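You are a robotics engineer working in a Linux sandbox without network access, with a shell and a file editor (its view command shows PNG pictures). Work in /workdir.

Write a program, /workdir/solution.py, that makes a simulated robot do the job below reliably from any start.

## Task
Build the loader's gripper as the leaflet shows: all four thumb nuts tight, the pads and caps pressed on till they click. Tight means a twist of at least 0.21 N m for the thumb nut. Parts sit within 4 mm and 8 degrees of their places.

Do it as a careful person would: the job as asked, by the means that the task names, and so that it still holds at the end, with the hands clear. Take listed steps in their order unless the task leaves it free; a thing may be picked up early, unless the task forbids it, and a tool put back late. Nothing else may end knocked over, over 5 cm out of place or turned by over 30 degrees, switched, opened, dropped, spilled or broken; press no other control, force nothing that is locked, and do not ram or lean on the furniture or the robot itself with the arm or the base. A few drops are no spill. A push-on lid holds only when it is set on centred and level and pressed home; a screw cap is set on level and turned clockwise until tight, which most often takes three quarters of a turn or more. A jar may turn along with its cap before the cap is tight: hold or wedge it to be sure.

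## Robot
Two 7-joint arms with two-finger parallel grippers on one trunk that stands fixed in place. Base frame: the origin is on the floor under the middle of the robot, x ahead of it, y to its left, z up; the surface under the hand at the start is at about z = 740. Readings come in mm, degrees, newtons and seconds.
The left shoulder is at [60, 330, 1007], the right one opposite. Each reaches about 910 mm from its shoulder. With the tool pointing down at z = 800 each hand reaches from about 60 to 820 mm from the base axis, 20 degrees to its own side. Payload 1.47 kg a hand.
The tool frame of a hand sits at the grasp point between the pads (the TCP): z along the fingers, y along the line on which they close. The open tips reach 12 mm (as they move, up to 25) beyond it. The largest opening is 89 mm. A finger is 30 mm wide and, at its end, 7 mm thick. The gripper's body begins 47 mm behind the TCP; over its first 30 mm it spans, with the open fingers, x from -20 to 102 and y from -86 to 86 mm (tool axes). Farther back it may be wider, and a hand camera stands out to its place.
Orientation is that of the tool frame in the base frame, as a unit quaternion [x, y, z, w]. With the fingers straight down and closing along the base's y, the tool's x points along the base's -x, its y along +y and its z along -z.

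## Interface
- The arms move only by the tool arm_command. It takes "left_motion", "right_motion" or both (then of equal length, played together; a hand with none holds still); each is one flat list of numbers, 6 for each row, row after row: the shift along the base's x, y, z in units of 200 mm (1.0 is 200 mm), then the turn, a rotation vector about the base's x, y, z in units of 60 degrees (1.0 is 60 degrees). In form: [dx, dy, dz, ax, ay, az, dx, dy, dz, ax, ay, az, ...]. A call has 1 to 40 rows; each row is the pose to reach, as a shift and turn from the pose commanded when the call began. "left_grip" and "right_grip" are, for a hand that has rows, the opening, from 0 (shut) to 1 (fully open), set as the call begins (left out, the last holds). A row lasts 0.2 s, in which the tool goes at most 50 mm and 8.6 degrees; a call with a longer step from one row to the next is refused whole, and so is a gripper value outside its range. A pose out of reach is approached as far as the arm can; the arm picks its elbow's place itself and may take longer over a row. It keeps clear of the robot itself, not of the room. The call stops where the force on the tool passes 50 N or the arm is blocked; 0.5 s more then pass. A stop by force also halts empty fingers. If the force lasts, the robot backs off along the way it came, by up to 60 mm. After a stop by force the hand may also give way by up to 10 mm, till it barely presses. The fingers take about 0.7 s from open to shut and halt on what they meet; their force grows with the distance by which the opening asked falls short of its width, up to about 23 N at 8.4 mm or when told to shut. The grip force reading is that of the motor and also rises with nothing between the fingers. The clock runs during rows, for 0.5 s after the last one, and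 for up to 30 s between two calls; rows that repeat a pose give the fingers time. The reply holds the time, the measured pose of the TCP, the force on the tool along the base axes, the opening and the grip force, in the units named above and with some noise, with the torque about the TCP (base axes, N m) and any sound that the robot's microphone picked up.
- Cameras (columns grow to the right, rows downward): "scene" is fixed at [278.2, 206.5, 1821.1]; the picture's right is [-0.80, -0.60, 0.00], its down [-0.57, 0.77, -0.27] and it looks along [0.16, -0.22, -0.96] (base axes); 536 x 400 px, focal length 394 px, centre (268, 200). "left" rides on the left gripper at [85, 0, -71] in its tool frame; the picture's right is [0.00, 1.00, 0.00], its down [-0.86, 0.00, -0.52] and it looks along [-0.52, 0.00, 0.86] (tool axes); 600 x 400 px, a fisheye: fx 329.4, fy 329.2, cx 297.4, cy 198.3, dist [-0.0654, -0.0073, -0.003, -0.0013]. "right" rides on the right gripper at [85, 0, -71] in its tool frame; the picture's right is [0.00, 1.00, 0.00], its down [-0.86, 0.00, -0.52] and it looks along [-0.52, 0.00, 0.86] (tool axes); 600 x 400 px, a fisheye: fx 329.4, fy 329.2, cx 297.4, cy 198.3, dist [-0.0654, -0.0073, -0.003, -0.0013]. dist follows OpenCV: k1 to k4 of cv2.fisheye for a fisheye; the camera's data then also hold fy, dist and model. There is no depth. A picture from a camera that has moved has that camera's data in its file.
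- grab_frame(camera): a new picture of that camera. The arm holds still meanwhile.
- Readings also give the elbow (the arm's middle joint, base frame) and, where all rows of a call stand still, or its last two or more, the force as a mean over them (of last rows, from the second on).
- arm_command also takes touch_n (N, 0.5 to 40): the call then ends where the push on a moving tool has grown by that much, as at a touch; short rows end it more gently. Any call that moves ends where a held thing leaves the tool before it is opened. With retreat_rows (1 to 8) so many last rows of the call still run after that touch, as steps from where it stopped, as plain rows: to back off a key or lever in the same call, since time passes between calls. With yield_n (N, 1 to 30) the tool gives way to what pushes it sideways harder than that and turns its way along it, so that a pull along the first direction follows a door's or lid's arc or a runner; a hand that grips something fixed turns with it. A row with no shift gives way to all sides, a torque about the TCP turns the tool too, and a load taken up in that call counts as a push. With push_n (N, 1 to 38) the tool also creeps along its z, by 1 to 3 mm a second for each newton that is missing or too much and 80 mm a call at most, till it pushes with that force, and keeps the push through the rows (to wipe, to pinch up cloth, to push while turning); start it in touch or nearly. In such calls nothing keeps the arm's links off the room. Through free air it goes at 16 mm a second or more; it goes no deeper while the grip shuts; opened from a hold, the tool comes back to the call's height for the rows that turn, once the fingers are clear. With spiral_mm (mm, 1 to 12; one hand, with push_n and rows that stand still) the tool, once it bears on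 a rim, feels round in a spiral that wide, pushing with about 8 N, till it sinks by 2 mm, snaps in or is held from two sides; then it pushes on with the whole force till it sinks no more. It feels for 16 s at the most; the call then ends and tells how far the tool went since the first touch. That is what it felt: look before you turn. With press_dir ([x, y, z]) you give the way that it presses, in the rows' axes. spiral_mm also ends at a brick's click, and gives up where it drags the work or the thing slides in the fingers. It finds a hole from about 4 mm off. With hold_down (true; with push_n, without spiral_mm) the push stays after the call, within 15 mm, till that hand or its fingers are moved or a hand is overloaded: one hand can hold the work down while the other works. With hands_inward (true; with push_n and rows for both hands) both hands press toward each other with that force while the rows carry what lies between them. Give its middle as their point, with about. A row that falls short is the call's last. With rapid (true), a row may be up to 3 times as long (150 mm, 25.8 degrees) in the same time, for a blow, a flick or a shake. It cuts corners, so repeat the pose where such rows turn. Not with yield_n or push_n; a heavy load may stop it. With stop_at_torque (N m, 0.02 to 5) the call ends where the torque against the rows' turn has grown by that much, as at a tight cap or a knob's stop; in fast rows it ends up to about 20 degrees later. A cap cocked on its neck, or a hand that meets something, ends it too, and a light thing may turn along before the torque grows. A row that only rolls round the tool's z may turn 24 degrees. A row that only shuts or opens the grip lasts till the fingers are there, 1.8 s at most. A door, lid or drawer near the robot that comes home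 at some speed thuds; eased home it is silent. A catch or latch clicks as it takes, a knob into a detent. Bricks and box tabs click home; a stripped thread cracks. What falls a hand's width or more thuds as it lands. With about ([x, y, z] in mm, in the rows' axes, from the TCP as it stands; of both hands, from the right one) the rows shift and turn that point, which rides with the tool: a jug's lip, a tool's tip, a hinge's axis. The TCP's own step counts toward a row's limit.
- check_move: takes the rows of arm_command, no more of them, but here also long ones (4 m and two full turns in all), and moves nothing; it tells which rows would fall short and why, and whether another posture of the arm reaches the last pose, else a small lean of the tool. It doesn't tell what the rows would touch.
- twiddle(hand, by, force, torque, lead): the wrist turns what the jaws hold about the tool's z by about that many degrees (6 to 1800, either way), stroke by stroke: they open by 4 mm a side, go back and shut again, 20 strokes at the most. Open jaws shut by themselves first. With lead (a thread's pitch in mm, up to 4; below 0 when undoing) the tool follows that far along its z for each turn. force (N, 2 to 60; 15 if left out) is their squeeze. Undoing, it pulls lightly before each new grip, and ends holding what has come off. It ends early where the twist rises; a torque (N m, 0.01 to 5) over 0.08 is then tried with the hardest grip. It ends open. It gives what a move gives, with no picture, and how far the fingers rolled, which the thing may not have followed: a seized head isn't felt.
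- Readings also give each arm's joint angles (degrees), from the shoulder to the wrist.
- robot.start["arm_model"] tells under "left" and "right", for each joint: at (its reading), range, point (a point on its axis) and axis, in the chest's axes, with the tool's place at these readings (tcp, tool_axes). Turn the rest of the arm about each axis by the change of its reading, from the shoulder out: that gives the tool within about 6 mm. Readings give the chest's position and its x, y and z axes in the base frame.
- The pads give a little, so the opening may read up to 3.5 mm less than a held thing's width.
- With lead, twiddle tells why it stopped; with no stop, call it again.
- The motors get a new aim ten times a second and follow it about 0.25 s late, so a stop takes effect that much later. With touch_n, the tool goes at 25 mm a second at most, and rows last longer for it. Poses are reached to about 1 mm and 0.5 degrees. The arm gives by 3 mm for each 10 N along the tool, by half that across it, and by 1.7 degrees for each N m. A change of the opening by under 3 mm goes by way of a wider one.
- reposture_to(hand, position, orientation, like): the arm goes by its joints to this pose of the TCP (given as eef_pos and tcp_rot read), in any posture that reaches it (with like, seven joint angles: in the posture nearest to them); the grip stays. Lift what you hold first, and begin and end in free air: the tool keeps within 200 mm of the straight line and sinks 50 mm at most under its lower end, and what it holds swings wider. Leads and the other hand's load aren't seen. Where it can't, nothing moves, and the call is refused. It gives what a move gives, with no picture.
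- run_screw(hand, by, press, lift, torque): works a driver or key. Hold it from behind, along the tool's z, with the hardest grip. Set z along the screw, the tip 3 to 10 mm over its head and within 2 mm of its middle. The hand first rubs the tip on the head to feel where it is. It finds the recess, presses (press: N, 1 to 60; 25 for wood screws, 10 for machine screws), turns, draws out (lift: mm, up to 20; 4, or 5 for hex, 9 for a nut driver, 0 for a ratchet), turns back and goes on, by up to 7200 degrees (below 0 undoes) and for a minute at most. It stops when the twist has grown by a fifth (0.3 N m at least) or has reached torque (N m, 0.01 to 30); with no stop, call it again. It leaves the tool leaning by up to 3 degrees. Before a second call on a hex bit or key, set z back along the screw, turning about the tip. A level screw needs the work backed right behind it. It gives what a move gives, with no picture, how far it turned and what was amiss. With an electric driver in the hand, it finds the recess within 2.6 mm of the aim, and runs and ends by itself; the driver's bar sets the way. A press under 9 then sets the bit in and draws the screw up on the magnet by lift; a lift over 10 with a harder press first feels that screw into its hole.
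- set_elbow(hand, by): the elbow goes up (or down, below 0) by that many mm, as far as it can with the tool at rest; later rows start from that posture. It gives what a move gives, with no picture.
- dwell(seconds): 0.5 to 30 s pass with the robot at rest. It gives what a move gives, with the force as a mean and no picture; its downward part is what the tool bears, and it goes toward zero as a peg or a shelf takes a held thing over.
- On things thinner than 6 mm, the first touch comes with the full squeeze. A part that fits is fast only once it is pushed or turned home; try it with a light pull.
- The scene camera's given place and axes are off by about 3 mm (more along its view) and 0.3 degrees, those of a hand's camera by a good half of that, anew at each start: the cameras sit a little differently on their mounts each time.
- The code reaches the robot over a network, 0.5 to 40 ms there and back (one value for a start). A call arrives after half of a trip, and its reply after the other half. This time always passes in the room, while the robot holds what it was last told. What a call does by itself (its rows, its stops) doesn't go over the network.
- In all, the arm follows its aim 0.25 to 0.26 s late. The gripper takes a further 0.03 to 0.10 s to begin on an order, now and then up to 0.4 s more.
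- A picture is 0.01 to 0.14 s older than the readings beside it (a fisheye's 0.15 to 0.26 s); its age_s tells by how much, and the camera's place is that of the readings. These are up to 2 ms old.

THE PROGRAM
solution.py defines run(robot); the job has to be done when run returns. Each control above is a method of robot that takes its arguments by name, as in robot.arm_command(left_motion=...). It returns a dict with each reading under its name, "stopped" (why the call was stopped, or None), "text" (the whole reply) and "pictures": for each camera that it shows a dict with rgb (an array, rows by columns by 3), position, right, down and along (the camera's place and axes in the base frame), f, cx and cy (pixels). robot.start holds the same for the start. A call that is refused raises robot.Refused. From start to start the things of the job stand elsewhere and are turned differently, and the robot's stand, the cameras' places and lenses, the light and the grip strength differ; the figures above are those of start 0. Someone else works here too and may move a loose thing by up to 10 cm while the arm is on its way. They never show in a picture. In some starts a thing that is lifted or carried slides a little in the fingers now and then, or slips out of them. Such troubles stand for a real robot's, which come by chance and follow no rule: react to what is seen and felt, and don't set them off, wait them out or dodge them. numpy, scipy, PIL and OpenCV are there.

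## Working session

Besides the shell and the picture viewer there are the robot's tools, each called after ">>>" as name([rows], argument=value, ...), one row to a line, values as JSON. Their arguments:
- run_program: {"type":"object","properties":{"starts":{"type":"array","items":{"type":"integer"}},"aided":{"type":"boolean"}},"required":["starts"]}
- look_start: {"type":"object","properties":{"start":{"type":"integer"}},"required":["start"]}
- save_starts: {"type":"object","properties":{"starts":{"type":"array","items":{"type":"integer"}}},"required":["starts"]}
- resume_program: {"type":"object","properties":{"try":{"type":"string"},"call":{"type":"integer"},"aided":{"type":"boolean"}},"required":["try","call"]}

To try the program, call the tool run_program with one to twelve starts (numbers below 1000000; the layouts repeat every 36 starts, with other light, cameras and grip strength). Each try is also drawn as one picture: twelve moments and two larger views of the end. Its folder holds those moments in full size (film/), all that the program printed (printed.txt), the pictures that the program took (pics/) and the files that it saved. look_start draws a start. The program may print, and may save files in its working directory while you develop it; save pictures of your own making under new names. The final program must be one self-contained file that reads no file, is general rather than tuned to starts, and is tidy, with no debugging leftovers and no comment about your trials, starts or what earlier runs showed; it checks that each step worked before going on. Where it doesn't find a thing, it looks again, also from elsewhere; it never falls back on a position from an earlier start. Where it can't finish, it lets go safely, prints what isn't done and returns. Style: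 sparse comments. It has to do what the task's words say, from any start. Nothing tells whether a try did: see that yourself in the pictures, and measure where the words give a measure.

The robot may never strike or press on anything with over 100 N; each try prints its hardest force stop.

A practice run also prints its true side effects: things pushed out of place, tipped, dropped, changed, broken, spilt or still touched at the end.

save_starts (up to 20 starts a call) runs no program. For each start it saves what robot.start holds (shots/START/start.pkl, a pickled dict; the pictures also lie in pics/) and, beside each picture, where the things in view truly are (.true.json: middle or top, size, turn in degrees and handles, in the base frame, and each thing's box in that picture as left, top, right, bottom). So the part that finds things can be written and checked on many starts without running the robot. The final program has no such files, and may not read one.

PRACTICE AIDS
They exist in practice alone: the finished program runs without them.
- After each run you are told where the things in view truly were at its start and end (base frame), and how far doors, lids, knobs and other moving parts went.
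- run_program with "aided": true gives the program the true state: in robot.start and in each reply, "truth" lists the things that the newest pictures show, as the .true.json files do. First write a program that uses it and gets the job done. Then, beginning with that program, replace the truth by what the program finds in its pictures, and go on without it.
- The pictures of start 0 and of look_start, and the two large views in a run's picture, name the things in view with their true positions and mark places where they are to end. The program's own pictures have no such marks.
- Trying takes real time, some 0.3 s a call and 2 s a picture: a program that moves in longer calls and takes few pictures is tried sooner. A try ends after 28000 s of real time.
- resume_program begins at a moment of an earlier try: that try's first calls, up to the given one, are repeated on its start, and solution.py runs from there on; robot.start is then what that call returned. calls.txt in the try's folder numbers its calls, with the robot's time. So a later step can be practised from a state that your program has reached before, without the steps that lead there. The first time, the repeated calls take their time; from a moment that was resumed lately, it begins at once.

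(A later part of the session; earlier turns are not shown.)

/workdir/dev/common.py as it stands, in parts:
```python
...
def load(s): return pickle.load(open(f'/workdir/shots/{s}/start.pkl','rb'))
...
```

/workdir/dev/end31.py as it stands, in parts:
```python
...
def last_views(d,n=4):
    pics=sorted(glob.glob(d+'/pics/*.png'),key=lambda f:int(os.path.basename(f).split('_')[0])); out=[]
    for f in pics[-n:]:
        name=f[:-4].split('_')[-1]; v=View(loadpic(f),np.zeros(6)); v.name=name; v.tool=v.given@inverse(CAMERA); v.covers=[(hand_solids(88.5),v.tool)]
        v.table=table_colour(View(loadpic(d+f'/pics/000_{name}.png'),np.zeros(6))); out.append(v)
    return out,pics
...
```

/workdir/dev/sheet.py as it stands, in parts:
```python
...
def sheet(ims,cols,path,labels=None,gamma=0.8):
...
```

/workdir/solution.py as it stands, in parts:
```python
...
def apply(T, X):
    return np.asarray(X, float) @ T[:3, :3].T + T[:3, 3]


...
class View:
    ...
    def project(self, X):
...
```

```bash
cd /workdir/dev; cat end31.py; OMP_NUM_THREADS=1 timeout 500 python3 end31.py 039; grep -h twiddle ../runs/039_start14044/calls.txt | cut -c1-260 | head -8
```

```text
import sys
from common import *
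def last_views(d,n=4):
    pics=sorted(glob.glob(d+'/pics/*.png'),key=lambda f:int(os.path.basename(f).split('_')[0])); out=[]
    for f in pics[-n:]:
        name=f[:-4].split('_')[-1]; v=View(loadpic(f),np.zeros(6)); v.name=name; v.tool=v.given@inverse(CAMERA); v.covers=[(hand_solids(88.5),v.tool)]
        v.table=table_colour(View(loadpic(d+f'/pics/000_{name}.png'),np.zeros(6))); out.append(v)
    return out,pics
if __name__=='__main__':
  for d in sorted(glob.glob('/workdir/runs/'+sys.argv[1]+'*')):
    start=int(d.split('start')[1]); base=pickle.load(open(f'layouts/{start%36}.pkl','rb'))['base']
    V,pics=last_views(d); first=[]
    for f in [f for f in pics if not os.path.basename(f).startswith('000')][:8]:
        name=f[:-4].split('_')[-1]; v=View(loadpic(f),np.zeros(6)); v.name=name; v.tool=v.given@inverse(CAMERA); v.covers=[(hand_solids(88.5),v.tool)]; first.append(v)
    base,fix,sup=calibrate(first,base)
    for v in V: v.correct(fix[v.name])
    P={'cyl':('air cylinder',flat(STUD_X,0,PLATE)),'cover':('cover plate',flat(-14,0,72))}
    for s in SIDES:
        L=flat(0,s*POST_Y,42,-s*LEVER_YAW)
        P.update({f'lever{s}':('finger lever',L),f'stud{s}':('thumb nut',flat(STUD_X,s*STUD_Y,44)),f'post{s}':('thumb nut',flat(0,s*POST_Y,82)),f'cap{s}':('port cap',flat(STUD_X+s*22,0,PLATE+32)),f'pad{s}':('jaw pad',L@flat(PAD_X,0,12))})
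    line=[]
    for k,(kind,T) in sorted(P.items()):
        if kind in('air cylinder','cover plate','finger lever'): continue
        others=[(FIXTURE,base)]+[(SHAPES[a],base@b) for j,(a,b) in P.items() if j!=k]
        hit=max((fit(V,SHAPES[kind],raised(base@T,h),(.7,.7,1,0,0,0),others) for h in (0,3,6)),key=merit); sh=hit.T[:3,3]-(base@T)[:3,3]
        line.append(f'{k} {np.hypot(*sh[:2]):.1f}/{sh[2]:+.1f}/{hit.support:.2f}')
    print(start,f'cal {sup:.2f}',' | '.join(line),flush=True)
13215 cal 0.66 cap-1 0.6/+1.6/0.84 | cap1 0.5/+0.9/0.81 | pad-1 0.2/+0.8/0.77 | pad1 0.9/+0.9/0.77 | post-1 0.3/+0.6/0.86 | post1 0.4/+0.8/0.82 | stud-1 0.2/+0.3/0.87 | stud1 0.3/+0.9/0.82
14005 cal 0.71 cap-1 0.3/+1.2/0.87 | cap1 0.3/+0.9/0.80 | pad-1 0.1/+0.5/0.84 | pad1 1.7/+0.7/0.86 | post-1 0.5/+0.6/0.78 | post1 0.3/+0.6/0.82 | stud-1 0.4/+0.4/0.86 | stud1 0.3/+0.1/0.81
14044 cal 0.72 cap-1 0.1/+0.7/0.83 | cap1 0.1/+0.9/0.83 | pad-1 2.4/+0.7/0.83 | pad1 0.9/+0.4/0.88 | post-1 0.4/+0.5/0.86 | post1 0.3/+0.3/0.83 | stud-1 0.3/+0.1/0.81 | stud1 0.1/-0.0/0.82
14082 cal 0.69 cap-1 0.4/+0.9/0.89 | cap1 0.5/+0.6/0.85 | pad-1 1.3/+0.4/0.76 | pad1 1.7/+0.0/0.75 | post-1 0.5/+0.5/0.82 | post1 0.4/+0.2/0.80 | stud-1 0.3/+0.2/0.89 | stud1 0.2/-0.2/0.84
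14122 cal 0.72 cap-1 0.5/+1.1/0.80 | cap1 0.5/+0.8/0.83 | pad-1 1.7/+0.1/0.81 | pad1 0.4/+0.3/0.85 | post-1 0.4/+0.2/0.81 | post1 0.2/+0.2/0.82 | stud-1 0.3/+0.2/0.83 | stud1 0.2/-0.2/0.86
14159 cal 0.72 cap-1 0.6/+1.2/0.90 | cap1 0.6/+0.8/0.82 | pad-1 0.3/+0.3/0.88 | pad1 1.3/+0.1/0.84 | post-1 0.2/+0.3/0.84 | post1 0.3/+0.4/0.81 | stud-1 0.1/-0.2/0.83 | stud1 0.4/-0.2/0.80
14197 cal 0.70 cap-1 0.8/+0.5/0.84 | cap1 0.5/+0.7/0.83 | pad-1 0.3/+0.4/0.85 | pad1 1.0/+0.5/0.82 | post-1 0.2/+0.4/0.84 | post1 0.3/+0.4/0.82 | stud-1 0.3/-0.1/0.81 | stud1 0.4/-0.1/0.83
14236 cal 0.72 cap-1 0.6/+1.7/0.86 | cap1 0.5/+1.3/0.79 | pad-1 1.0/+0.7/0.77 | pad1 1.1/+0.3/0.78 | post-1 0.4/+0.7/0.84 | post1 0.3/+0.5/0.82 | stud-1 0.2/+0.6/0.85 | stud1 0.3/+0.1/0.84
14273 cal 0.69 cap-1 0.6/+1.1/0.89 | cap1 0.5/+0.9/0.82 | pad-1 1.0/+0.3/0.81 | pad1 0.5/+0.4/0.84 | post-1 0.1/+0.4/0.83 | post1 0.0/+0.4/0.84 | stud-1 0.2/-0.1/0.83 | stud1 0.4/+0.6/0.82
14312 cal 0.69 cap-1 0.5/+0.5/0.87 | cap1 0.4/+0.5/0.79 | pad-1 0.4/+0.1/0.81 | pad1 1.0/+0.3/0.86 | post-1 0.2/+0.2/0.81 | post1 0.1/+0.2/0.81 | stud-1 0.3/+0.5/0.79 | stud1 0.1/+0.3/0.82
14356 cal 0.72 cap-1 0.1/+0.3/0.86 | cap1 0.2/+0.6/0.86 | pad-1 0.7/+0.6/0.83 | pad1 1.1/+0.8/0.81 | post-1 0.2/+0.5/0.81 | post1 0.3/+0.4/0.81 | stud-1 0.3/+0.1/0.79 | stud1 0.4/-0.1/0.82
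14396 cal 0.74 cap-1 0.4/+1.6/0.88 | cap1 0.4/+1.3/0.83 | pad-1 1.3/+0.6/0.87 | pad1 0.8/+0.6/0.86 | post-1 0.1/+0.8/0.84 | post1 0.1/+0.8/0.82 | stud-1 0.2/+0.4/0.88 | stud1 0.4/-0.0/0.85
89 236.5 s twiddle
90 298.7 s twiddle
91 322.4 s twiddle
113 419.0 s twiddle
114 478.5 s twiddle
115 512.6 s twiddle
366 1001.6 s twiddle
367 1070.4 s twiddle
```

```bash
cd /workdir/dev; cat > z4.py <<'E'
from end31 import *
ims=[];names=[]
for d in sorted(glob.glob('/workdir/runs/039_*')):
    start=int(d.split('start')[1]); base=pickle.load(open(f'layouts/{start%36}.pkl','rb'))['base']
    V,_=last_views(d)
    X=apply(base,np.array([[-150,0,60],[165,0,60],[0,60,100],[0,-60,100]]))
    v=min(V,key=lambda v:np.abs(v.project(X)-[300,170]).max())
    ims.append((255*(v.rgb[:330,60:540]/255.)**.75).astype(np.uint8)); names.append(str(start))
sheet(ims,4,'/workdir/v/y.png',names)
E
OMP_NUM_THREADS=1 python3 z4.py; cd ..; cmp solution.py old/solution_039.py && cmp solution.py runs/039_start14396/solution.py && echo same; grep -nE "open\(|pickle|DEV|note\(|show\(|truth|start [0-9]|TODO" solution.py; grep -n "#" solution.py | grep -v "# ----"; sed -n 1,30p solution.py
```

```text
same
278:# each part's first solid is the body that the fingers take
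304:# period: the turn that maps it onto itself (0: round); reversible: either face may be up;
305:# steady: the tilt from which it still settles upright; width: between the jaws;
306:# tips: the fingers' height above its foot; grips: (x, y, yaw)
729:        # Outline and edges must both match: the leaflet's drawings offer edges everywhere.
1326:        # The wrist turns first: rows that turn it far would draw the elbow outward.
1784:# tops: heights of the pins that it goes over; proud: how far above its seat it stops before it is screwed or pressed on
2051:        # A lever that lies on the other one comes down only at the end of its swing.
import time
from collections import namedtuple
from contextlib import suppress
from functools import lru_cache
from itertools import product

import cv2
import numpy as np
from scipy.ndimage import gaussian_filter
from scipy.spatial.transform import Rotation

TABLE = 740.0
UP = np.array([0.0, 0.0, 1.0])
DOWN = np.diag([-1.0, 1.0, -1.0])


# ---------------------------------------------------------------- poses

def turn(vector):
    return cv2.Rodrigues(np.radians(np.asarray(vector, float)))[0]


def turn_vector(R):
    return Rotation.from_matrix(R).as_rotvec(degrees=True)


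def pose(p, R=np.eye(3)):
    T = np.eye(4)
    T[:3, :3], T[:3, 3] = R, p
    return T
```

View /workdir/v/y.png

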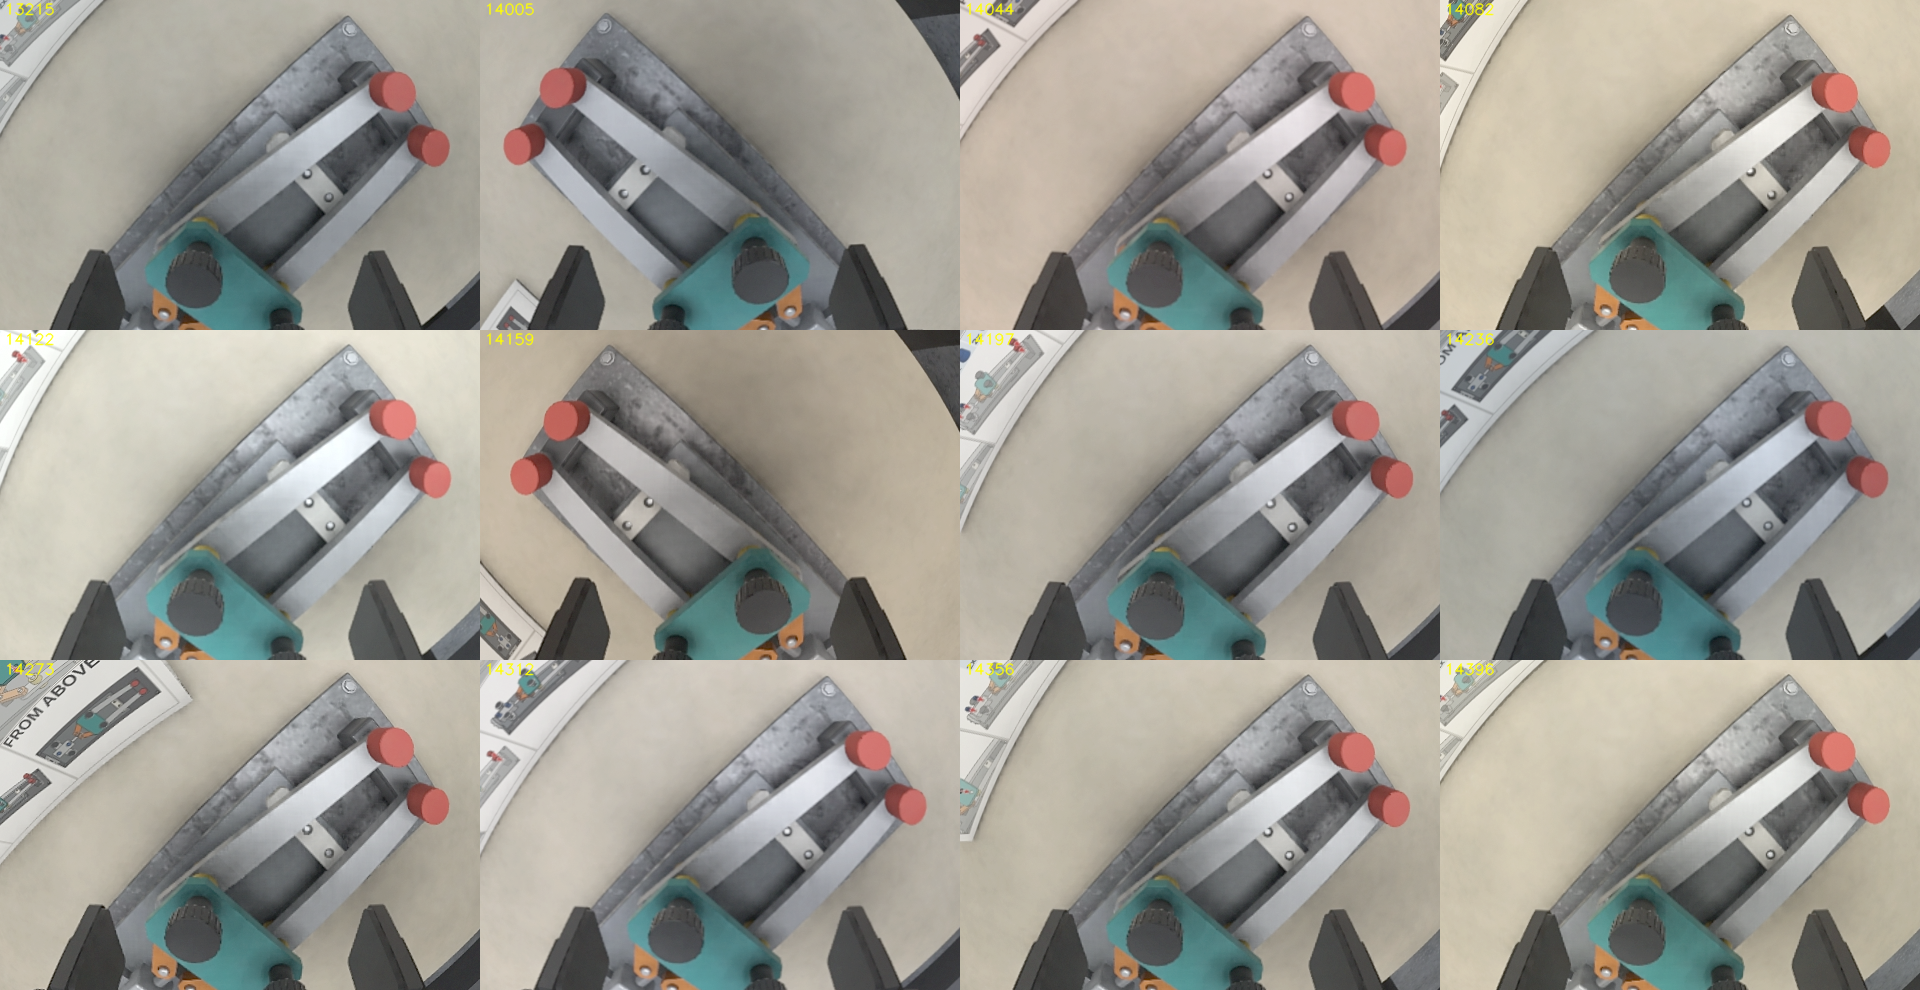

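View /workdir/runs/039_start14044/film.png

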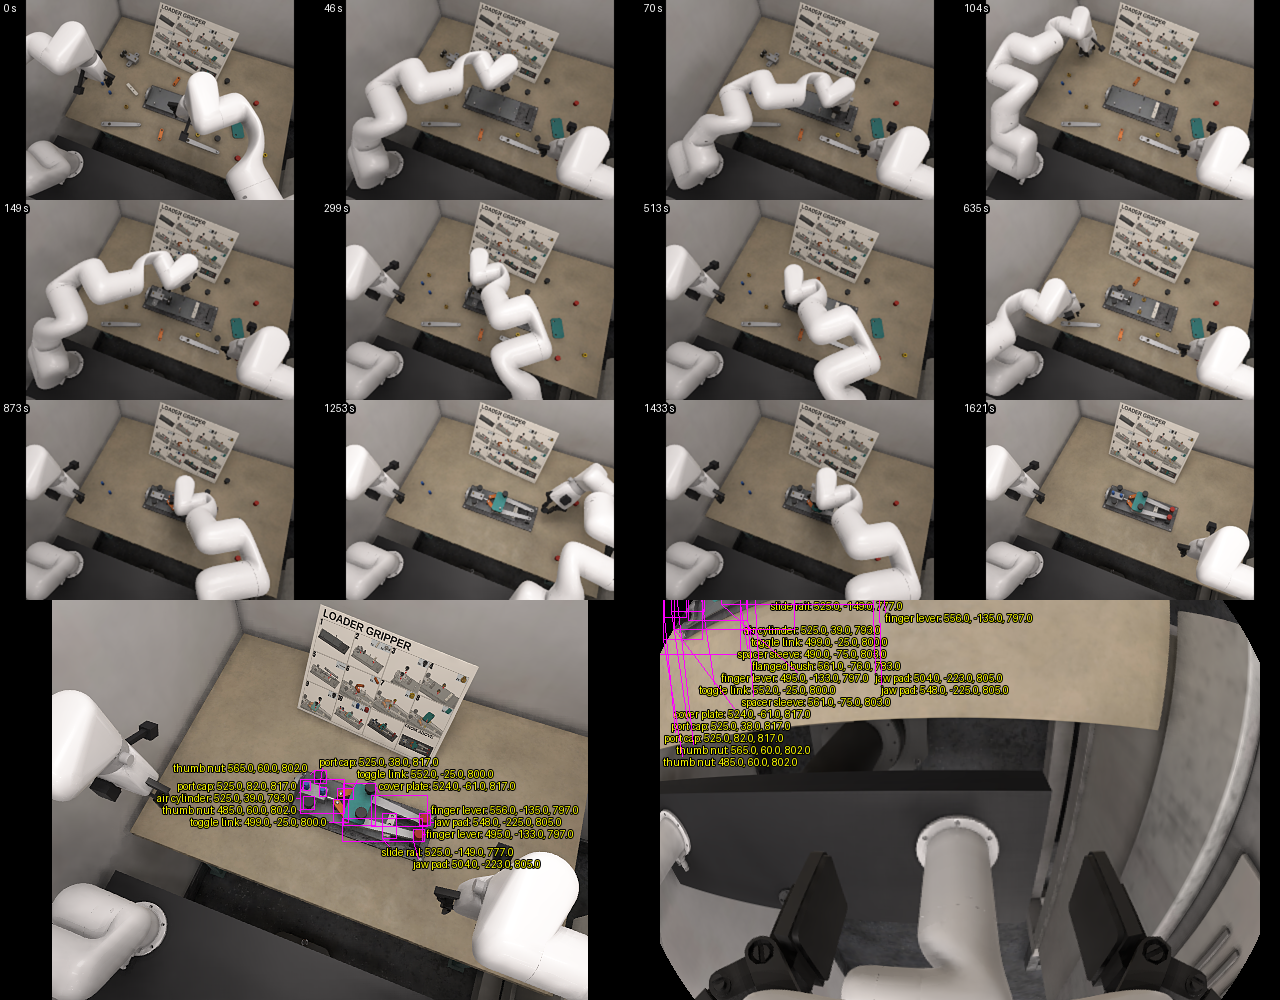

